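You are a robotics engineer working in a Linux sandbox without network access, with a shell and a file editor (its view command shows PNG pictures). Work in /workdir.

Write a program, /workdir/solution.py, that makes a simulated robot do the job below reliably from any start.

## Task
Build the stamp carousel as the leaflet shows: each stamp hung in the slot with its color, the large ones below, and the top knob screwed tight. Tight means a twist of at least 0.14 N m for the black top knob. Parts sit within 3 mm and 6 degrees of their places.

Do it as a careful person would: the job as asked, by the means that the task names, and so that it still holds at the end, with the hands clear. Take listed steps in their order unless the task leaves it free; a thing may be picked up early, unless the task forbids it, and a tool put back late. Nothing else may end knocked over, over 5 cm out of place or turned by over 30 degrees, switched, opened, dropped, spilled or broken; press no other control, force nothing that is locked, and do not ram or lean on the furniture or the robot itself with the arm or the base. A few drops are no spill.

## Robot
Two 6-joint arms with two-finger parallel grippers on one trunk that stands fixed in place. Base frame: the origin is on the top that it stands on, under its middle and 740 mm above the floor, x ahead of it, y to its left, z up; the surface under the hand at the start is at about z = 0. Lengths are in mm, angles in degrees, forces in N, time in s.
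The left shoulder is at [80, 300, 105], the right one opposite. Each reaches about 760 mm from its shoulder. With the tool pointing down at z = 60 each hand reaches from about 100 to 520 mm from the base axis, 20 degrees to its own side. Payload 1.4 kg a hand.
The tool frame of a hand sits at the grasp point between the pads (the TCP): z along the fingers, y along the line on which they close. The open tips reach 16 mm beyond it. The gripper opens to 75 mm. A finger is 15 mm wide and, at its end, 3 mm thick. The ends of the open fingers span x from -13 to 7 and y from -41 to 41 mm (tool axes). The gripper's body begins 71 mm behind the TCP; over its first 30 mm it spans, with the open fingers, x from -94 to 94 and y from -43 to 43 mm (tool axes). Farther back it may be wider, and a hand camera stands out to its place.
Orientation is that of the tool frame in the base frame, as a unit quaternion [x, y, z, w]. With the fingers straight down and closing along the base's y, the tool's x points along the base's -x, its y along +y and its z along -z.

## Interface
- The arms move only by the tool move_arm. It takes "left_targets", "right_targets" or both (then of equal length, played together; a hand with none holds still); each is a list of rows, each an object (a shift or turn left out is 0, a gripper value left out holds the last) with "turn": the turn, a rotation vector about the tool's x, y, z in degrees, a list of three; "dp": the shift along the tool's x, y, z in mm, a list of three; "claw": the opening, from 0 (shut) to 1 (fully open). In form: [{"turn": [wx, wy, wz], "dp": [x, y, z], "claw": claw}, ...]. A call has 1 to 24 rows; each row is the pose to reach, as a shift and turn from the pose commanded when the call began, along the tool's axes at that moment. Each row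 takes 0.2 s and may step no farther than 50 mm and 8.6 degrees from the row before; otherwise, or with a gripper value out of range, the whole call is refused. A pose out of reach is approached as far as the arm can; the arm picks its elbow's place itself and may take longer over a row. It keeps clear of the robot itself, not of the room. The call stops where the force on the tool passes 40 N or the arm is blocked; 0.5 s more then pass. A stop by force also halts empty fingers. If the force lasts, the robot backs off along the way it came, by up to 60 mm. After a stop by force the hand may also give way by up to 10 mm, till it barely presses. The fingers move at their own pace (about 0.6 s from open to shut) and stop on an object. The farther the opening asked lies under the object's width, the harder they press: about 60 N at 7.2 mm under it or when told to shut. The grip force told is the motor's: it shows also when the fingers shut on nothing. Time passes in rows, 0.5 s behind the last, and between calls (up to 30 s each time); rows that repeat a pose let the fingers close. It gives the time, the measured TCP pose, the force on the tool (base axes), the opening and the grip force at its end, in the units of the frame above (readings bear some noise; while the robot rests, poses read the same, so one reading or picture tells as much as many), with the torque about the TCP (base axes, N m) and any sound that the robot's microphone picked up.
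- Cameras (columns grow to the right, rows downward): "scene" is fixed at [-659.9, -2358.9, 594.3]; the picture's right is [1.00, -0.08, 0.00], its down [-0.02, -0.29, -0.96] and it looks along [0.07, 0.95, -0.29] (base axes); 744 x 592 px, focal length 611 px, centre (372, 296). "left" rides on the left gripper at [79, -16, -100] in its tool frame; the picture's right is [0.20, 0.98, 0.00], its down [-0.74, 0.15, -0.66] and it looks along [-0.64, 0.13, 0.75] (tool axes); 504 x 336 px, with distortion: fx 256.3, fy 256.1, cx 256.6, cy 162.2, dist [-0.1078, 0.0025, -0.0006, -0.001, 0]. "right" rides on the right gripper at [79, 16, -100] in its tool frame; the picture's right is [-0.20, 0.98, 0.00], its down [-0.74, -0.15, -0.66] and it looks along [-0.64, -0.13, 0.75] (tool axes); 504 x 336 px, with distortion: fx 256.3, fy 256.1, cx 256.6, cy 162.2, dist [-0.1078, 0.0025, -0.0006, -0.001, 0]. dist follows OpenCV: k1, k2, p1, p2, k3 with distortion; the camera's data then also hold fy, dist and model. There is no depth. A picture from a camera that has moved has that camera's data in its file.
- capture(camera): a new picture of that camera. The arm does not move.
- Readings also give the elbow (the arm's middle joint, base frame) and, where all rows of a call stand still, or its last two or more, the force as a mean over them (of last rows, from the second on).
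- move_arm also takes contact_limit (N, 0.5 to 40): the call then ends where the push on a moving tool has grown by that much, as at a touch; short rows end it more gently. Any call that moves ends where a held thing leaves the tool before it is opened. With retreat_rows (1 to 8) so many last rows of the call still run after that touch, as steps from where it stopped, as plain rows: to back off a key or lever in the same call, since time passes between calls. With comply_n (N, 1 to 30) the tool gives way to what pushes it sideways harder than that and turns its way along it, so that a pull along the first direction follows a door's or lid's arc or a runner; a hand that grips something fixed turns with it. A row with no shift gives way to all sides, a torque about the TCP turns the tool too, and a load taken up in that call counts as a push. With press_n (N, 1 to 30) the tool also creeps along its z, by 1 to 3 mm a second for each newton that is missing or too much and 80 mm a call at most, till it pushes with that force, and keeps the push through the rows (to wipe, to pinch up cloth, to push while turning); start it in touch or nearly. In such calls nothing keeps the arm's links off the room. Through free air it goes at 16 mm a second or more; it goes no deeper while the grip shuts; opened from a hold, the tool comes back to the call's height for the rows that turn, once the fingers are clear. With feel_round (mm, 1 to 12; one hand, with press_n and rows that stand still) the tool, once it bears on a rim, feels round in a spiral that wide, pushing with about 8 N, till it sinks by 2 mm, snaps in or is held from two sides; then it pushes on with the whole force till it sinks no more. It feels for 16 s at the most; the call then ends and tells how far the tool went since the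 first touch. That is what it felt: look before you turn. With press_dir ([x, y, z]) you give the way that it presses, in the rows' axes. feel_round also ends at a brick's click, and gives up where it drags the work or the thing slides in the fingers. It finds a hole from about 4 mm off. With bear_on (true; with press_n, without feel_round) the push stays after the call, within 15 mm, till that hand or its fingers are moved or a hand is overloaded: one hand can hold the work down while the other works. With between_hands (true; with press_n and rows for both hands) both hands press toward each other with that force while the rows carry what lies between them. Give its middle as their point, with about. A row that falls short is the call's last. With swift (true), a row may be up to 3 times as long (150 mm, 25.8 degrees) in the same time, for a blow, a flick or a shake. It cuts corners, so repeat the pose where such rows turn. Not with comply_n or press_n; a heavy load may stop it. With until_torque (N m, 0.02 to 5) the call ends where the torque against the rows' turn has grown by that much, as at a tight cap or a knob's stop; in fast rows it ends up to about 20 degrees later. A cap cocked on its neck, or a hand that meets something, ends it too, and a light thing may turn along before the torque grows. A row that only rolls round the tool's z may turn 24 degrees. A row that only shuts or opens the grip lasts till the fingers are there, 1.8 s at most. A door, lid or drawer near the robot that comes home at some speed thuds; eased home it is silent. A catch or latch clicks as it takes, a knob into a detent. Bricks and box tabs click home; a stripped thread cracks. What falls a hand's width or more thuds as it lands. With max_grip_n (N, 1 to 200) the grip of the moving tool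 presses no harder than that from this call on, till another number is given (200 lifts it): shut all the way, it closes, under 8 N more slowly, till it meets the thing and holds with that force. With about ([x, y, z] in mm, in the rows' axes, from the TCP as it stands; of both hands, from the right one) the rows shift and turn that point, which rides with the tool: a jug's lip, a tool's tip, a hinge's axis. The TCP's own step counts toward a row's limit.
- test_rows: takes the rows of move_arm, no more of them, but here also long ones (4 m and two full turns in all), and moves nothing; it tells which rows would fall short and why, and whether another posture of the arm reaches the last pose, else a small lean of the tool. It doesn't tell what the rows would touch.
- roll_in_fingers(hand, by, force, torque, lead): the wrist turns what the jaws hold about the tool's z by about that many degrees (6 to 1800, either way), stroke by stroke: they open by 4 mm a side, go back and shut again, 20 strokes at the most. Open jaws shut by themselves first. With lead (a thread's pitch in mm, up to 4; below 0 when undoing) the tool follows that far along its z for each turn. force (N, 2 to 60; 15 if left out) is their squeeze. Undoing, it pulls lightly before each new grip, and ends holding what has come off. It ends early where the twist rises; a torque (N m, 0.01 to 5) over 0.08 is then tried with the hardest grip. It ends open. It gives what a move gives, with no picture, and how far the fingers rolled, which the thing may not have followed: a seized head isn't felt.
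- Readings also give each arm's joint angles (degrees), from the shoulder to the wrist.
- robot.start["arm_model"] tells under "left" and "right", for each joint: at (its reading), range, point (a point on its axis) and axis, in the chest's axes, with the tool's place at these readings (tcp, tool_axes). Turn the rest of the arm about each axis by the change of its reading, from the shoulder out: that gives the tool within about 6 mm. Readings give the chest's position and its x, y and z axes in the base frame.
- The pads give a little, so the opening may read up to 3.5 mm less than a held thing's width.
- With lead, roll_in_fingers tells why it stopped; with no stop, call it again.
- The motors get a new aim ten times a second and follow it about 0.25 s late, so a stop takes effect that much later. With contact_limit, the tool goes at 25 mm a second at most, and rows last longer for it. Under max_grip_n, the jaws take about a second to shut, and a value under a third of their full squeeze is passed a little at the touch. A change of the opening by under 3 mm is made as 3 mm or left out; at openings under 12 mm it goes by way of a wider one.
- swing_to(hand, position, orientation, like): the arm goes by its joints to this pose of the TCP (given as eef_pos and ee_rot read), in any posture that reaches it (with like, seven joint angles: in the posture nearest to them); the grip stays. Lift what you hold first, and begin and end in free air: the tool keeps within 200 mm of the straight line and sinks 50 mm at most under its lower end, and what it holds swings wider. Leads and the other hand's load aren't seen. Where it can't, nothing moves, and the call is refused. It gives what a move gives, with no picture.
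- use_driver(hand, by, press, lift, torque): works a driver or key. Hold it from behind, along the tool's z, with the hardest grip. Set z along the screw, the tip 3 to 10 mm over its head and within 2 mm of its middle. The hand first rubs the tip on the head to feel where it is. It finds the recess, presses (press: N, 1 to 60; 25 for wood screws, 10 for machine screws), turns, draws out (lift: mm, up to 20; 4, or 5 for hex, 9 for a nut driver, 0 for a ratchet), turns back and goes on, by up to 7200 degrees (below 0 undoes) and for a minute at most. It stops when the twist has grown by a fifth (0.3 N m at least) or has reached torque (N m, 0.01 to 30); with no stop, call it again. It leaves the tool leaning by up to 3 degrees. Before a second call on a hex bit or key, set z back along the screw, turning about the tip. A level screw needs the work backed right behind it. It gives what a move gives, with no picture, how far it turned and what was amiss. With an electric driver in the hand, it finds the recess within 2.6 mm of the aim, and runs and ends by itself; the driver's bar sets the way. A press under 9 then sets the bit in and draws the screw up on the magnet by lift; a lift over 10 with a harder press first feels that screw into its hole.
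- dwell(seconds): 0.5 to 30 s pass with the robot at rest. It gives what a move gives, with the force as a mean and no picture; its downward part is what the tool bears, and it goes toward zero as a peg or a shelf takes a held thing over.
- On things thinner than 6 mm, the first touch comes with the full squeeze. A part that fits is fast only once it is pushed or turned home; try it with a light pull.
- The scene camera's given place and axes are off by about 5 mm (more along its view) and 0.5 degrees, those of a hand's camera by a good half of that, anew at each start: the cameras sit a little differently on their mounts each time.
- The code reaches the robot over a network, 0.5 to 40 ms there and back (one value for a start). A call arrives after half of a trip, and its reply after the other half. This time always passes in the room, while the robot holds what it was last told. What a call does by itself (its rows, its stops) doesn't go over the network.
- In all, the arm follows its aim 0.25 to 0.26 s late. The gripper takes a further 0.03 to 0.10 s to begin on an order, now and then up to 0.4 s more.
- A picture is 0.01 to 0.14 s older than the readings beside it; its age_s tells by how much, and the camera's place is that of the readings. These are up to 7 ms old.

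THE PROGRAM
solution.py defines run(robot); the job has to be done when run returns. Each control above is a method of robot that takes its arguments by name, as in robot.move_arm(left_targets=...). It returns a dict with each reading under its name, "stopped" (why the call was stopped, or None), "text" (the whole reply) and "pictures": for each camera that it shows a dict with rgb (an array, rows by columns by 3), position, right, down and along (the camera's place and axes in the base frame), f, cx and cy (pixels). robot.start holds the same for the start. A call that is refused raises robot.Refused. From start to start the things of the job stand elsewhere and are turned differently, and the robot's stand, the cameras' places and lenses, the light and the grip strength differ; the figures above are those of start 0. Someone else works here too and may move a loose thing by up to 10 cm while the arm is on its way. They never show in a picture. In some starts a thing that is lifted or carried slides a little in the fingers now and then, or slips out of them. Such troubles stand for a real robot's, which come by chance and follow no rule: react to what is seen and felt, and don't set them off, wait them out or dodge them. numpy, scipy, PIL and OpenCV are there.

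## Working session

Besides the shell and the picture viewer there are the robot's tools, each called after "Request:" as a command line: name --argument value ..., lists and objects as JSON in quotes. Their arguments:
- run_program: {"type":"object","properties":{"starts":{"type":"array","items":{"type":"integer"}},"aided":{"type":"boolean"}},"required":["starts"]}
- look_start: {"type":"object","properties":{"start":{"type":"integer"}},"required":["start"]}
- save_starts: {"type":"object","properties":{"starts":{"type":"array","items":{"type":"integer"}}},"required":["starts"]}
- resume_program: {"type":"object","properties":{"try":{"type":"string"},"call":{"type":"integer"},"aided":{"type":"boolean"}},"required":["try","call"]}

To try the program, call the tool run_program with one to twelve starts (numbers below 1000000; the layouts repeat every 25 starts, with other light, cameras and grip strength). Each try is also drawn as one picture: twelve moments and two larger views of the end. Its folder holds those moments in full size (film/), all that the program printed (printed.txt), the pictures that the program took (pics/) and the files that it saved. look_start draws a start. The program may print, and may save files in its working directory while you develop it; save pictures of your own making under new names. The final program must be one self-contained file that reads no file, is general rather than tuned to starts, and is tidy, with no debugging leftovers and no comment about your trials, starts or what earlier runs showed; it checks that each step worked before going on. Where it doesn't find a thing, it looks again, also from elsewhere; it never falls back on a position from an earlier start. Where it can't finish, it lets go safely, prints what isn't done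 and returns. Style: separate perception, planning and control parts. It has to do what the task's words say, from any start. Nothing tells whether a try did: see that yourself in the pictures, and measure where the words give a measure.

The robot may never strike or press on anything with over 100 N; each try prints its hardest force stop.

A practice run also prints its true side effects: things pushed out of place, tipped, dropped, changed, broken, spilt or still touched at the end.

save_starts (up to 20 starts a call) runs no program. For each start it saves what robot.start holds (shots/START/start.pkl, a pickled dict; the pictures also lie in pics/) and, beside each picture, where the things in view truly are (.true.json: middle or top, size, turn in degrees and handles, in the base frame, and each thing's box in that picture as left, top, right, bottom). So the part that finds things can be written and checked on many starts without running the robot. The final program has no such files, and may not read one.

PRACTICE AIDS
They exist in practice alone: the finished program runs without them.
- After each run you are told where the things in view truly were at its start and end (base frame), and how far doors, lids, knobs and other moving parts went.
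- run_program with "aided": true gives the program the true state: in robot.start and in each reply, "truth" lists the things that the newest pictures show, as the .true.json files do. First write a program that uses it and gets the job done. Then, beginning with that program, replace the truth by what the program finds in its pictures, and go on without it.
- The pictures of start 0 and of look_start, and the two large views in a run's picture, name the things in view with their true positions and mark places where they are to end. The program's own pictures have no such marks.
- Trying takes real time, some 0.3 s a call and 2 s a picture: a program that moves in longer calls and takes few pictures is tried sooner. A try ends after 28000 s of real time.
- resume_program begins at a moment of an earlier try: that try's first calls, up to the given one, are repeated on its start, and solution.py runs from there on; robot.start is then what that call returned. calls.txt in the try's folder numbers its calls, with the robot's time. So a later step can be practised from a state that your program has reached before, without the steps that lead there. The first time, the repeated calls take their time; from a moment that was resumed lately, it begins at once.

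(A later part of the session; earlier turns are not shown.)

```bash
cd /workdir; sed -n 201,400p src/h_*.py; cat src/k_*.py
```

```text
        return costs, self.space(hand, [wheel, *own]).around(balls(apply(passage, shape.cloud), 0)).min() > 7

    def sight_costs(self, cameras, head):
        """How badly each camera pose shows a hanging stamp: too flat, too steep, or from behind the post."""
        rays, post = unit(cameras[..., :3, 3] - head), self.scene.pose[:3, 3] - head
        slope = ((np.arcsin(rays[..., 2]) / RAD - 33) / 16) ** 2
        return np.where(slope < 4, slope, np.inf) + 4 * np.clip(1 - abs(wrap(heading(rays) - heading(post))) / 40, 0, 1)

    def holds(self, parts):
        """The one way in which a part is held now, or else the ways to take any of these."""
        for hand, arm in self.arms.items():
            part = self.scene.held_by(arm)
            if part:
                grasps = standing(0, 0, 0, HEADINGS[:, None]) @ inverse(part.place.offset)
                return [Hold(hand, part, grasps, np.where(HEADINGS == 0, 0, np.inf)[:, None])]
        holds = []
        for hand, part in itertools.product(self.hands, parts):
            grasps = GRIPS[part.kind].grasps
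            costs, ways = self.table_costs(hand, part, part.pose, grasps)
            holds.append(Hold(hand, part, grasps, costs + self.SWITCH * (hand != self.last[0]), ways))
        return [hold for hold in holds if hold.costs.min() < np.inf]

    def free_spots(self, part, hands):
        """Places on the table, well apart, where these hands could leave and take the part."""
        post = self.scene.pose[:2, 3]
        spots = table_grid((140, 470), (post[1] - 370, post[1] + 540), 15).reshape(-1, 3)
        others = [(other.pose[:2, 3], other.shape.radius) for other in self.scene.parts
                  if other is not part and other.resting] + [(post, CAROUSEL_RADIUS + 25)]
        others += [(arm.model.base[:2, 3], 90) for arm in self.arms.values()]
        room = np.min([np.linalg.norm(spots[:, :2] - centre, axis=1) - radius for centre, radius in others], 0)
        room = np.minimum(room, self.bench.room(*spots.T)) - part.shape.radius
        merit = np.where(room > 12, np.minimum(room, 55), -np.inf)
        for hand in hands:
            merit -= 0.2 * np.maximum(abs(np.linalg.norm(spots - self.arms[hand].model.base[:3, 3], axis=1) - 330), 70)
        chosen = []
        while len(chosen) < 7 and merit.max() > -np.inf:
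            chosen.append(spots[merit.argmax()])
            merit[np.linalg.norm(spots - chosen[-1], axis=1) < 60] = -np.inf
        return chosen

    def relay(self, hold, later):
        """The best way by a place on the table; later has, for each hand, the cost of each grasp from there."""
        part, grasps, steps = hold.part, GRIPS[hold.part.kind].grasps, []
        for taker in (hand for hand in later if later[hand].min() < np.inf):
            for spot in self.free_spots(part, {hold.hand, taker}):
                leaving, ways = self.table_costs(hold.hand, part, standing(*spot), hold.grasps)
                taking = self.table_costs(taker, part, standing(*spot), grasps, built=True)[0]
                for shift, yaw in enumerate(HEADINGS):
                    onward = (np.roll(taking, -shift, 0) + later[taker]).min() + self.RELAY
                    steps.append(hold.step(np.roll(leaving, -shift, 0) + onward, "table",
                                           pose=standing(*spot, yaw), way=ways[shift, 0]))
        return cheapest(steps)

    def in_the_way(self, part):
        """Whether the carousel would touch a part, or make it too hard to take."""
        distance = np.linalg.norm(part.pose[:2, 3] - self.scene.pose[:2, 3]) - part.shape.radius
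        return distance < CAROUSEL_RADIUS or (distance < 2 * CAROUSEL_RADIUS and all(
            self.table_costs(hand, part, part.pose, GRIPS[part.kind].grasps, built=True)[0].min() > 2.5
            for hand in self.hands))

    def clear_away(self, parts):
        """The next step toward standing one of the parts where it is out of the carousel's way."""
        nearest = min(self.hands, key=lambda hand: gap(self.arms[hand].model.base, self.scene.pose)[0])
        later = {hand: HANDY_TILTS + 2.0 * (hand != nearest) for hand in self.hands}
        return cheapest(self.relay(hold, later) for hold in self.holds(parts))

    def thread(self, parts):
        """The next step toward putting the one part in this list on the post."""
        part, holds, steps = parts[0], self.holds(parts), []
        for hold in holds:
            costs, heights = self.post_costs(hold.hand, part, hold.grasps)
            best = least(costs)
            steps.append(hold.step(costs.min(0), "post", pose=standing(0, 0, heights[best], HEADINGS[best[0]])))
        if cheapest(steps).cost > self.RELAY + 1:
            later = {hand: self.post_costs(hand, part, GRIPS[part.kind].grasps)[0].min(0) for hand in self.hands}
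            steps += [self.relay(hold, later) for hold in holds]
        return cheapest(steps)

    def hang(self, stamps):
        """The next step toward hanging one of these stamps: with the wheel as it stands, after
        turning the wheel, or after standing the stamp elsewhere."""
        wheel, holds = self.scene.wheel_for(stamps[0]), self.holds(stamps)
        usual, count = GRIPS[stamps[0].kind].grasps, 360 // TURN_STEP

        @functools.cache
        def table(hand, notch):
            costs, room = self.slot_costs(hand, wheel, yaw_of(wheel.pose) + notch * TURN_STEP, usual)
            return costs, 0 if room else np.inf

        def hanging(hand, stamp, shift):
            return sum(table(hand, (self.notch(wheel, stamp) + shift) % count))

        if holds and holds[0].ways is None:
            hold = holds[0]
            angle = yaw_of(wheel.pose) + self.notch(wheel, hold.part) * TURN_STEP
            costs, room = self.slot_costs(hold.hand, wheel, angle, hold.grasps)
            steps = [hold.step(costs, "slot")] * int(room)
        else:
            steps = [hold.step(hanging(hold.hand, hold.part, 0), "slot") for hold in holds]
        if cheapest(steps).cost < self.TURN + 1.5:
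            return cheapest(steps)
        turns = self.turns(wheel, lambda hand, notch: table(hand, notch % count)[0])
        for hold, (shift, turn) in itertools.product(holds, turns.items()):
            if shift and hold.ways is not None:
                steps.append(replace(turn, cost=turn.cost + (hold.costs + hanging(hold.hand, hold.part, shift)).min()))
        if cheapest(steps).cost > self.RELAY + 2:
            for hold in holds:
                steps.append(self.relay(hold, {hand: np.min([turn.cost + hanging(hand, hold.part, shift)
                                                             for shift, turn in turns.items()], 0)
                                               for hand in self.hands}))
                if steps[-1].cost < self.RELAY + 4:
                    break
        return cheapest(steps)

    @staticmethod
    def notch(wheel, stamp):
        """The angle of a stamp's slot on the wheel, in steps of turning."""
        return wheel.dots.index(stamp.color) * 360 // len(wheel.dots) // TURN_STEP

    def turns(self, wheel, table):
        """For each number of notches that the wheel can be turned by its stamps: the first step, at the whole cost."""
        count, grasps = 360 // TURN_STEP, GRIPS[CARRIES[wheel.kind]].grasps
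        hung = [stamp for stamp in self.scene.all_of(CARRIES[wheel.kind]) if stamp.fitted]
        best, queue = {0: Step(0.0)}, [0]
        while queue:
            shift = queue.pop(0)
            for hand, stamp, sense in itertools.product(self.hands, hung, (-1, 1)):
                start = self.notch(wheel, stamp) + shift
                costs = table(hand, start)
                for notches in range(sense, 9 * sense, sense):
                    costs = np.maximum(costs, table(hand, start + notches))
                    cost, end = best[shift].cost + self.TURN + 0.5 * costs.min(), (shift + notches) % count
                    if cost < best.get(end, Step(np.inf)).cost - 0.01:
                        best[end] = replace(best[shift], cost=cost) if shift else Step(
                            cost, "turn", hand, stamp, grasps[least(costs)], angle=notches * TURN_STEP)
                        queue.append(end)
        return best

    def reseat(self, stamp):
        """The best way to take hold of a stamp where it hangs."""
        wheel = self.scene.wheel_for(stamp)
        angle, grasps = yaw_of(wheel.pose) + self.notch(wheel, stamp) * TURN_STEP, GRIPS[stamp.kind].grasps
        tables = {hand: self.slot_costs(hand, wheel, angle, grasps)[0] for hand in self.hands}
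        return cheapest(Step(costs.min(), "turn", hand, stamp, grasps[least(costs)]) for hand, costs in tables.items())

    def stroke(self, knob):
        """The best way to turn the knob: the grasp in the post's frame at which a stroke starts, and its angle."""
        grasps, steps = GRIPS["knob"].grasps, []
        for hand in self.hands:
            tools = self.scene.pose @ standing(0, 0, [SEATS["knob"], POST_HOVER + 12])[None, None] @ grasps[:, :, None]
            costs = self.space(hand, [knob]).costs(tools, GRIPS["knob"].narrow_opening)
            costs += self.penalties(hand, tools[:, :, 0]) + ((TILTS - 36) / 15) ** 2
            for width in range(4, 12):
                worst = np.max([np.roll(costs, shift, 0) for shift in range(width + 1)], 0)
                steps.append(Step(worst.min() - 0.3 * width, "turn", hand, knob, grasps[least(worst)], angle=-10 * width))
        return cheapest(steps)

    def close_look(self, point, facing=None):
        """A hand and the pose of its tool for a close look at the point, if possible along the direction facing."""
        best = (np.inf, None, None)
        tools = tool_pose(point, HEADINGS[::2, None, None], np.array([0, 15, 30, 45])[:, None])
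        tools = (tools @ standing(0, 0, -np.array([100.0, 150, 210]))).reshape(-1, 4, 4)
        for hand in self.hands:
            model = self.arms[hand].model
            joints, rays = model.joints(tools), unit((tools @ model.mount)[:, :3, 3] - point)
            free = self.space(hand, floor=ROUTE_FLOOR).clearance(joints, SHUT)
            costs = np.where((free > 18) & (joint_ease(joints) > 6), self.penalties(hand, tools), np.inf)
            costs += abs(np.linalg.norm(tools[:, :3, 3] - point, axis=1) - 150) / 100 + self.SWITCH * (hand != self.last[0])
            costs += 3 * (abs(rays[:, 2] - 0.8) if facing is None else abs(abs(rays @ facing) - 0.8))
            costs += np.nan_to_num(abs(joints[:, 4:]) / 160).sum(1)
            best = min(best, (costs.min(), hand, tools[costs.argmin()]), key=lambda option: option[0])
        if best[0] == np.inf:
            raise Trouble("no hand can look there")
        return best[1:]

    def route(self, arm, goal):
        """A clear path of the joints for an arm with what it holds, or None."""
        other = next(other for other in self.arms.values() if other is not arm)
        part = self.scene.held_by(arm)
        floor = ROUTE_FLOOR if self.scene.one("foot") else POST_TOP + 7
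        space = self.space(arm.hand, [part], floor=floor, other_joints=other.joints)
        load = apply(part.place.offset, part.shape.cloud) if part else None
        routes = (find_route(space, arm.joints, goal, arm.opening, load, margin) for margin in (22, 12))
        return next((route for route in routes if route is not None), None)


# ======================================================================================
# Control: moving a soft arm precisely
# ======================================================================================

class Stopped(Trouble):
    """The robot ended a move before its last row."""


class Friction:
    """How far each joint trails its command, learned from the moves made."""

    USUAL = np.array([[0.42, 0.0, 0.0], [0.38, 0.15, -0.1], [0.45, 0.13, -0.25],
                      [0.95, 0.38, -0.05], [0.9, 0.8, 0.0], [0.7, 0.0, 0.0]])
    FIRMNESS = np.diag([2.0, 40.0, 3.0])
    SOFTNESS = np.array([0.72, 0.72, 0.72, 5.7, 5.7, 5.7])

    def __init__(self):
        self.normal = np.tile(self.FIRMNESS, (6, 1, 1))
        self.moment = self.USUAL @ self.FIRMNESS
        self.terms = self.USUAL.copy()
        self.payload = 0.0

    def band(self, joints):
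        """The middle and half the width of the range of commands at which a joint stays put."""
        sag = self.SOFTNESS * gravity_load(joints, 0, self.payload)
        return self.terms[:, 2] - sag, self.terms[:, 0] + self.terms[:, 1] * abs(gravity_load(joints))

    def learn(self, joints, short, sense):
        """Takes in by how much the joints that moved in this sense fell short."""
        causes = np.stack([sense, sense * abs(gravity_load(joints)), np.ones(6)], 1)
        causes *= ((sense != 0) & (abs(short) < 0.7))[:, None]
        self.normal += causes[:, :, None] * causes[:, None]
        self.moment += causes * (np.sum(causes * self.terms, 1) + short)[:, None]
        self.terms = np.linalg.solve(self.normal, self.moment[..., None])[..., 0]


def paced(path, speed, ease):
    """Rows along a path of joints, about speed mm each; with ease they die down at the end."""
    steps = np.maximum(np.linalg.norm(np.diff(links(path)[1][:, :3, 3], axis=0), axis=1),
                       5 * abs(np.diff(path, axis=0)).max(1))
    length = np.r_[0, np.cumsum(steps + 1e-6)]
    places, step = [0.0], 0.0
    while places[-1] < length[-1]:
        left = length[-1] - places[-1]
        step = min(speed, step + 14, 0.42 * left + 0.25 if ease else 0.6 * left + 5)
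        places.append(places[-1] + step)
    return np.stack([np.interp(places[1:], length, joint) for joint in path.T], 1)


class Arm:
    """One arm: its readings, its model and the moves that it can make."""

    ROWS, ROW_SHIFT, ROW_TURN = 24, 48.0, 8.3

    def __init__(self, robot, hand, model):
        self.robot, self.hand, self.model = robot, hand, model
        self.friction = Friction()
        self.claw, self.sense = 1.0, np.zeros(6)
        self._read(robot.start)
        self.command = self.joints.copy()

    def _read(self, reply):
        """Takes the joints from all that tells about them: their own readings and the tool's pose."""
        angles, side = reply[f"{self.hand}_joint angles"], -SIDES[self.hand]
        joints = np.array([side * angles[0], angles[1], angles[3], angles[4], side * (angles[5] - 90),
                           side * angles[6]])
        told = frame(Rotation.from_quat(reply[f"{self.hand}_ee_rot"]).as_matrix(), reply[f"{self.hand}_eef_pos"])
        misses = to_twist(inverse(arm_base(self.hand) @ links(joints + 0.01 * np.eye(7, 6, -1))[1]) @ told)
        slope = (misses[0] - misses[1:]).T / 0.01
        self.joints = joints + np.linalg.solve(slope.T @ slope + 2.5 * np.eye(6), slope.T @ misses[0])
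        self.opening = reply[f"{self.hand}_width"]
        self.torque = reply[f"{self.hand}_wrist_torque"][2]

    @property
    def pose(self):
        return self.model.tool(self.joints, self.sense)

    @property
    def strain(self):
        """Each joint's push as a share of its friction: beyond 1, something holds it back."""
        middle, half = self.friction.band(self.joints)
        return (self.command - self.joints - middle) / half

    def synchronize(self):
        """Makes the robot's commanded pose a known one, where the arm is."""
        self.command = np.clip(self.joints + self.friction.band(self.joints)[0], JOINT_LOW + 1, JOINT_HIGH - 1)
        pose = arm_base(self.hand) @ links(self.command)[1]
        try:
            self._read(self.robot.swing_to(hand=self.hand, position=pose[:3, 3].tolist(),
                                           orientation=Rotation.from_matrix(pose[:3, :3]).as_quat().tolist()))
        except self.robot.Refused:
            self.command = self.joints.copy()

    def _rows(self, commands):
        steps = to_twist(inverse(links(self.command)[1]) @ links(commands)[1])
        return {f"{self.hand}_targets": [{"dp": step[:3].tolist(), "turn": step[3:].tolist(), "claw": self.claw}
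                                         for step in steps]}

    def send(self, commands, **options):
        """Plays these joint commands, a row for each, and more where a step is too long for one."""
        rows = [self.command]
        for command in np.clip(commands, JOINT_LOW + 0.3, JOINT_HIGH - 0.3):
            shift, turn = gap(*links([rows[-1], command])[1])
            count = int(1.05 * max(shift / self.ROW_SHIFT, turn / self.ROW_TURN)) + 1
            rows.extend(np.linspace(rows[-1], command, count + 1)[1:])
        for end in range(len(rows), 1, -self.ROWS)[::-1]:
            batch = rows[max(end - self.ROWS, 1):end]
            try:
                reply = self.robot.move_arm(**self._rows(batch), **options)
            except self.robot.Refused as refusal:
                raise Stopped(refusal) from None
            self._read(reply)
            self.command = batch[-1]
            hindrance = reply["stopped"] or next((reply[key] for key in reply if "out of reach" in key), None)
            if hindrance:
                self.synchronize()
                raise Stopped(hindrance)

    def _leading(self, rows):
        """Commands that are ahead of these joints by their friction, and the way each pushes at the end."""
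        pushes = [np.clip(self.strain, -1, 1)]
        for move in np.diff(rows, axis=0, prepend=[self.joints]):
            pushes.append(np.clip(pushes[-1] + move / 0.2, -1, 1))
            self.sense = np.clip(self.sense + move / 0.2, -1, 1)
        middle, half = self.friction.band(rows)
        return rows + middle + half * pushes[1:], pushes[-1]

    def push_through(self, rows, **options):
        """Plays these joints, a row for each, and keeps pushing at the end."""
        self.send(self._leading(rows)[0], **options)

    def relax(self):
        self.send([self.joints + self.friction.band(self.joints)[0]])

    def follow(self, path, speed=38.0, end="rest"):
        """Leads the joints along the path.

        It ends at "rest", eased in with the joints relaxed, the same after a "touch" that may
        have held it back, still pushing ("push"), or just "roughly".
        """
        eased = end in ("rest", "touch")
        rows = paced(np.vstack([self.joints, path]), speed, eased)
        slid = abs(rows[-1] - np.vstack([self.joints, rows])[-9:][0]) > 0.7
        commands, push = self._leading(rows)
        if eased:
            commands = np.vstack([commands, commands[-1] - np.outer([0, 0.5, 1], self.friction.band(rows[-1])[1] * push)])
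        self.send(commands)
        if end == "rest":
            self.friction.learn(self.joints, rows[-1] - self.joints, np.rint(push) * slid)

    def joints_along(self, poses):
        """The readings at which the tool is at these poses, when it comes there along them."""
        moves = np.diff(self.model.joints(poses), axis=0, prepend=[self.model.joints(self.pose)])
        path = self.model.joints(poses, np.clip(self.sense + np.cumsum(moves, 0) / 0.2, -1, 1))
        if joint_room(path).min() < 0:
            raise Trouble("out of reach")
        return path

    def slide(self, *poses, speed=10.0, end="rest"):
        """Moves the tool through the poses on straight lines."""
        lines = [between(a, b, np.linspace(0, 1, int(sum(gap(a, b)) / 8) + 2)[1:])
                 for a, b in zip((self.pose,) + poses, poses)]
        self.follow(self.joints_along(np.concatenate(lines)), speed, end)

    def grip(self, opening, force=200):
        self.claw = float(np.clip(opening / FULL_OPENING, 0, 1))
        self.send([self.command], max_grip_n=force)
```

```bash
cd /workdir; cat src/l_*.py
```

```text
# ======================================================================================
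# Control: what the hands can do. Each skill checks its result and raises Trouble otherwise.
# ======================================================================================

class Hands:
    """Moving, looking, taking and leaving."""

    def __init__(self, robot):
        self.robot, self.scene = robot, Scene()
        self.arms = {hand: Arm(robot, hand, model) for hand, model in self.scene.map.models.items()}
        self.planner = Planner(self.scene, self.arms)

    def look(self, arm, reply=None):
        picture = (reply or self.robot.capture(camera=arm.hand))["pictures"][arm.hand]
        return View(picture, arm.model, arm.joints, arm.sense, arm.opening)

    def drive(self, arm, joints, end):
        route = self.planner.route(arm, joints) if joint_room(joints) > 0.5 else None
        if route is None:
            raise Trouble("no clear way")
        arm.follow(route, end=end)

    def park(self, arm):
        if abs(arm.joints - parked(arm.hand)).max() > 6:
            self.drive(arm, parked(arm.hand), "roughly")

    def travel(self, arm, tool, end="rest"):
        """Brings the tool to a pose through free air, with the other arm out of the way."""
        self.park(next(other for other in self.arms.values() if other is not arm))
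        self.planner.last = (arm.hand, tool)
        self.drive(arm, arm.model.joints(tool), end)

    def look_closely(self, point, facing=None):
        hand, tool = self.planner.close_look(point, facing)
        arm = self.arms[hand]
        arm.grip(SHUT)
        self.travel(arm, tool, "roughly")
        self.planner.shun()
        return self.look(arm)

    def has_hold(self, arm, part):
        return abs(arm.opening - GRIPS[part.kind].width) < 3.5

    def close_on(self, arm, part, pose):
        """Grips the part that is at this pose."""
        grip = GRIPS[part.kind]
        arm.grip(0, grip.force)
        if not self.has_hold(arm, part):
            arm.grip(grip.narrow_opening)
            raise Trouble(f"the fingers missed the {part}")
        offset = inverse(arm.pose) @ pose
        part.place = Attached(arm, shifted(offset, apply(offset, [grip.height * UP])[0] * [0, -1, 0]))
        part.fitted, arm.friction.payload = False, grip.weight

    def look_at_held(self, arm, part, shape=None):
        """A picture in which the part's seat in the fingers has been measured anew."""
        view = self.look(arm)
        if not self.has_hold(arm, part):
            raise Trouble(f"the {part} left the fingers")
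        self.scene.measure_held(view, part, shape)
        return view

    def release(self, arm, opening):
        self.scene.settle(self.scene.held_by(arm))
        arm.friction.payload = 0.0
        arm.grip(opening)

    def notice_loss(self, arm):
        """Tells whether the arm has just lost what it held."""
        part = self.scene.held_by(arm)
        if part and not self.has_hold(arm, part):
            self.release(arm, GRIPS[part.kind].narrow_opening)
            return True
        return False

    @contextmanager
    def way_out(self, arm, *poses):
        """Leaves a narrow place through these poses if something goes wrong in it."""
        try:
            yield
        except Trouble:
            if self.notice_loss(arm):
                poses = [shifted(arm.pose, max(poses[-1][2, 3] - arm.pose[2, 3], 15) * UP)]
            arm.slide(*poses, end="roughly")
            raise

    def look_down_way(self, arm, tool, way):
        """Looks at the table under the tool's pose from as high on the way up as shows it."""
        slant, rise = WAYS[way][:2]
        poses = lifted(tool, slant, np.linspace(rise, min(rise, 27), 4))
        sights = apply(inverse(poses @ arm.model.mount), [tool[:3, 3] * [1, 1, 0]])[:, 0]
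        arm.slide(poses[np.argmax(np.r_[-sights[:-1, 1] < 0.56 * sights[:-1, 2], True])], speed=20)
        return self.look(arm)

    def confirm(self, view, part):
        """The pose of a resting part in this picture; if it is not there, it is sought in it."""
        self.scene.review(view, skip=part)
        pose = self.scene.measure(view, part)
        if pose is None:
            part.lost = not self.scene.refind([view], part, 125, 0.66)
            raise Trouble(f"the {part} is not where it was")
        return standing(*pose[:3, 3], yaw_of(pose))

    def take(self, step):
        arm, part = self.arms[step.hand], step.part
        slant, rise = WAYS[step.way][:2]
        arm.grip(GRIPS[part.kind].opening)
        self.travel(arm, lifted(step.pose @ step.grasp, slant, rise), "roughly")
        pose = self.confirm(self.look_down_way(arm, step.pose @ step.grasp, step.way), part)
        if abs(wrap(yaw_of(pose) - yaw_of(step.pose))) > 25:
            raise Trouble(f"the {part} faces another way")
        tool = pose @ step.grasp
        with self.way_out(arm, lifted(tool, slant, rise)):
            arm.slide(lifted(tool, slant, min(rise, 20)), tool)
            if gap(arm.pose, tool)[0] > 2:
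                arm.slide(tool)
            if gap(arm.pose, tool)[0] > 4.5:
                raise Trouble(f"the fingers did not get round the {part}")
            self.close_on(arm, part, pose)
            arm.slide(lifted(tool, slant, rise), speed=16, end="roughly")
        self.look_at_held(arm, part)

    def leave(self, step):
        arm, part = self.arms[step.hand], step.part
        slant, rise = WAYS[step.way][:2]
        self.travel(arm, lifted(step.pose @ step.grasp, slant, rise), "roughly")
        self.scene.review(self.look_at_held(arm, part))
        if self.scene.is_taken(step.pose[:3, 3], room=part.shape.radius + 4):
            raise Trouble("the place is not free")
        tool = min((step.pose @ turn @ inverse(part.place.offset) for turn in standing(0, 0, 0, [0, 180])),
                   key=lambda tool: gap(tool, arm.pose)[1])
        with self.way_out(arm, lifted(tool, slant, rise)):
            arm.slide(lifted(tool, slant, rise), lifted(tool, slant, 8), speed=16, end="roughly")
            arm.slide(shifted(tool, -2 * UP), speed=4, end="touch")
            if part.pose[2, 3] > 3:
                raise Trouble(f"the {part} did not come down to the table")
            self.release(arm, GRIPS[part.kind].opening)
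            self.confirm(self.look_down_way(arm, tool, step.way), part)
        arm.slide(lifted(tool, slant, rise), speed=20, end="roughly")


class Fitter(Hands):
    """Putting parts on the post, hanging stamps and screwing the knob."""

    def __init__(self, robot):
        super().__init__(robot)
        self.post_shifts = {hand: np.zeros(2) for hand in SIDES}

    def feel_for_post(self, arm, part, tool_at):
        """Taps the part on the post's tip, each time where the post is likeliest, until it slips on."""
        spots = self.scene.pose[:2, 3] + self.post_shifts[arm.hand] + table_grid((-8, 8.1), (-8, 8.1), 0.5)[..., :2]
        odds = (1 + np.sum((spots - spots.mean((0, 1))) ** 2, -1) / 5) ** -1.5
        for attempt in range(16):
            spot = spots[least(-cv2.GaussianBlur(odds, (0, 0), 2))]
            arm.slide(tool_at(spot, POST_TOP + 8), tool_at(spot, POST_TOP + 3), speed=5)
            tried = part.pose[:2, 3]
            arm.slide(tool_at(spot, POST_TOP - 9), speed=2.5, end="push")
            if part.pose[2, 3] < POST_TOP - 1.2 and self.is_caught(arm, part):
                self.post_shifts[arm.hand] = part.pose[:2, 3] - self.scene.pose[:2, 3]
                return part.pose[:2, 3]
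            odds *= 1 - 0.85 * np.exp(-(np.linalg.norm(spots - tried, axis=-1) / 1.6) ** 4)
            arm.slide(tool_at(spot, POST_TOP + 8), speed=5, end="touch")
            self.look_at_held(arm, part)
        raise Trouble(f"the {part} did not go on the post")

    def is_caught(self, arm, part):
        """Whether the post keeps the part from being moved sideways."""
        middle, reached = arm.pose, []
        for shift in (6, -6):
            arm.slide(middle @ standing(0, shift), speed=4, end="push")
            reached.append(part.pose[:3, 3])
        arm.slide(shifted(middle, np.mean(reached, 0) - (middle @ part.place.offset)[:3, 3]), speed=4, end="touch")
        return np.linalg.norm(reached[0] - reached[1]) < 6

    def thread(self, step):
        arm, part, yaw, lowest = self.arms[step.hand], step.part, yaw_of(step.pose), step.pose[2, 3]

        def tool_at(spot, height):
            return standing(*spot, height, yaw) @ inverse(part.place.offset)

        self.travel(arm, tool_at(self.scene.pose[:2, 3], POST_HOVER))
        self.look_at_held(arm, part)
        above = arm.pose
        with self.way_out(arm, above):
            post = self.feel_for_post(arm, part, tool_at)
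            if part.kind == "knob":
                self.screw(arm, part, post, part.pose[2, 3], -55, 5)
                above = shifted(arm.pose, 25 * UP)
            else:
                for height in np.linspace(POST_TOP - 9, lowest - 1, int((POST_TOP - lowest) / 45) + 2)[1:]:
                    arm.slide(tool_at(post, height), speed=7, end="touch")
                    post = (post + part.pose[:2, 3]) / 2
                self.look_at_held(arm, part)
                if part.pose[2, 3] > min(lowest + 15, POST_TOP - 8):
                    raise Trouble(f"the {part} sticks on the post")
            self.release(arm, GRIPS[part.kind].opening)
            if part.kind not in WHEELS:
                part.fitted = self.scene.measure_threaded(self.look(arm), part)
        arm.slide(above, speed=20, end="roughly")

    def inspect(self, part):
        """Looks whether a part that was let go on the post sits at its place."""
        for attempt in range(3):
            view = self.look_closely(part.centre)
            part.fitted = (self.scene.measure_wheel if part.kind in WHEELS else self.scene.measure_threaded)(view, part)
            if part.fitted:
                return
        part.lost = True
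        raise Trouble(f"the {part} is not on the post")

    def slot_tool(self, stamp, out, up):
        """The tool's pose at which the held stamp is that far out of its slot and above its seat."""
        return self.scene.seat_of(stamp, out, up) @ inverse(stamp.place.offset)

    def look_at_slot(self, arm, stamp, out):
        """The twist from its seat to the held stamp: x runs along the rim, y toward the post."""
        wheel = self.scene.wheel_for(stamp)
        view = self.look_at_held(arm, stamp, hung_shape(wheel.kind, out, neck_play(wheel.kind)))
        if not self.scene.measure_wheel(view, wheel) and out:
            raise Trouble("the wheel is not to be seen")
        return to_twist(inverse(self.scene.seat_of(stamp)) @ stamp.pose)

    def hang(self, step):
        arm, stamp = self.arms[step.hand], step.part
        play = neck_play(self.scene.wheel_for(stamp).kind)
        self.travel(arm, self.slot_tool(stamp, *SLOT_HOVER), "roughly")
        with self.way_out(arm, arm.pose):
            arm.slide(self.slot_tool(stamp, SLOT_MOUTH, play), speed=16)
            for attempt in range(3):
                miss = self.look_at_slot(arm, stamp, SLOT_MOUTH)
                if abs(miss[0]) > 25 or abs(miss[5]) > 30:
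                    raise Trouble(f"the slot of the {stamp} is elsewhere")
                if abs(miss[0]) < 4:
                    break
                arm.slide(self.slot_tool(stamp, SLOT_MOUTH, play))
        with self.way_out(arm, self.slot_tool(stamp, SLOT_MOUTH, play), self.slot_tool(stamp, *SLOT_HOVER)):
            arm.slide(self.slot_tool(stamp, SLOT_MOUTH - 8, play), self.slot_tool(stamp, 0, play), speed=5, end="touch")
        self.seat(arm, stamp)

    def seat(self, arm, stamp):
        """Sets a stamp that is held in its slot down at the slot's end, and looks how it hangs."""
        wheel = self.scene.wheel_for(stamp)
        play = neck_play(wheel.kind)
        with self.way_out(arm, *(self.slot_tool(stamp, *where) for where in ((0, play), (SLOT_MOUTH, play), SLOT_HOVER))):
            miss = self.look_at_slot(arm, stamp, 0)
            if abs(miss[0]) > 5 or abs(miss[1]) > 9:
                raise Trouble(f"the {stamp} is not in its slot")
            arm.slide(self.slot_tool(stamp, -2, 4), self.slot_tool(stamp, -2, -0.5), speed=3, end="touch")
        self.release(arm, GRIPS[stamp.kind].narrow_opening)
        arm.slide(shifted(arm.pose, 28 * UP), end="roughly")
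        self.check_hung(self.look(arm), stamp)

    def check_hung(self, view, stamp):
        miss = self.scene.measure_wheel(view, self.scene.wheel_for(stamp)) and self.scene.measure_hung(view, stamp)
        stamp.fitted = bool(miss) and miss <= 1 + 0.2 * stamp.reseated
        return bool(miss)

    def turn(self, step):
        """Takes hold of a hanging stamp, leads the wheel round by it, and seats it again."""
        arm, stamp, wheel = self.arms[step.hand], step.part, self.scene.wheel_for(step.part)
        arm.grip(GRIPS[stamp.kind].narrow_opening)
        self.travel(arm, shifted(stamp.pose @ step.grasp, 28 * UP))
        if not self.check_hung(self.look(arm), stamp):
            stamp.lost = not any(self.check_hung(self.look_closely(stamp.centre), stamp) for attempt in range(2))
            raise Trouble(f"the {stamp} was not to be seen in its slot")
        if stamp.fitted and not step.angle:
            return
        stamp.reseated += not step.angle
        tool = stamp.pose @ step.grasp
        with self.way_out(arm, shifted(tool, 28 * UP)):
            arm.slide(shifted(tool, 20 * UP), tool)
            self.close_on(arm, stamp, stamp.pose)
        turns = standing(0, 0, 0, np.linspace(0, step.angle, int(abs(step.angle) / 5) + 1))
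        start, before = inverse(self.scene.pose) @ self.slot_tool(stamp, 0, 5), stamp.pose
        try:
            arm.slide(*self.scene.pose @ turns @ start, speed=10, end="touch")
        finally:
            turned_by = np.diff(heading(np.array([before, stamp.pose])[:, :3, 3] - self.scene.pose[:3, 3]))[0]
            wheel.place.offset = standing(0, 0, 0, turned_by) @ wheel.place.offset
        self.seat(arm, stamp)

    def screw(self, arm, knob, axis, height, angle, pace):
        """Turns the held knob about the post, pace degrees a row; tells the angle made and if it resisted."""
        start, before = inverse(knob.place.offset), yaw_of(knob.pose)
        angles = np.linspace(0, angle, int(abs(angle) / pace) + 2)[1:]
        poses = standing(*axis, height - 1 + PITCH * angles / 360, before + angles) @ start
        try:
            arm.push_through(arm.joints_along(poses), until_torque=0.17)
            resisted = False
        except Stopped:
            resisted = True
        return wrap(yaw_of(knob.pose) - before), resisted

    def twist_harder(self, arm, knob, idle):
        """Leans on the knob in small steps; tells the torque beyond that of turning it freely."""
        start, torque = knob.pose, 0.0
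        for angle in np.arange(1.5, 16, 1.5):
            arm.push_through(arm.joints_along((start @ standing(0, 0, 0, -angle) @ inverse(knob.place.offset))[None]))
            torque = max(torque, arm.torque - idle)
            if torque > 0.25:
                break
        return torque

    def tighten(self, knob):
        """Screws the knob down stroke by stroke until it resists with more than the torque asked for."""
        step, grip = self.planner.stroke(knob), GRIPS["knob"]
        if step.cost == np.inf:
            raise Trouble("no hand can turn the knob")
        arm, idle = self.arms[step.hand], []
        arm.grip(grip.narrow_opening)
        self.travel(arm, shifted(standing(*knob.pose[:3, 3]) @ step.grasp, 28 * UP), "roughly")
        arm.slide(standing(*knob.pose[:3, 3]) @ step.grasp)
        while not knob.tight and len(idle) < 70:
            with self.way_out(arm, shifted(arm.pose, 28 * UP)):
                if not self.scene.measure_threaded(self.look(arm), knob):
                    knob.fitted = False
                    raise Trouble("the knob is not to be seen")
                pose = standing(*knob.pose[:3, 3])
                arm.slide(pose @ step.grasp)
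                self.close_on(arm, knob, pose)
                try:
                    pace = 7 if pose[2, 3] > SEATS["knob"] + 3 else 3
                    angle, resisted = self.screw(arm, knob, pose[:2, 3], pose[2, 3], step.angle, pace)
                    if resisted and self.has_hold(arm, knob):
                        torque = self.twist_harder(arm, knob, np.median(idle or [0.14]))
                        knob.tight = torque > 0.19 and pose[2, 3] < SEATS["knob"] + 3
                    idle.append(arm.torque if not resisted else np.median(idle or [0.14]))
                    arm.relax()
                finally:
                    self.release(arm, grip.narrow_opening)
                    knob.fitted = True
            if not knob.tight:
                arm.slide(*pose @ standing(0, 0, 0, np.linspace(angle, 0, 12)) @ step.grasp, speed=38)
        arm.slide(shifted(arm.pose, 28 * UP), end="roughly")
```

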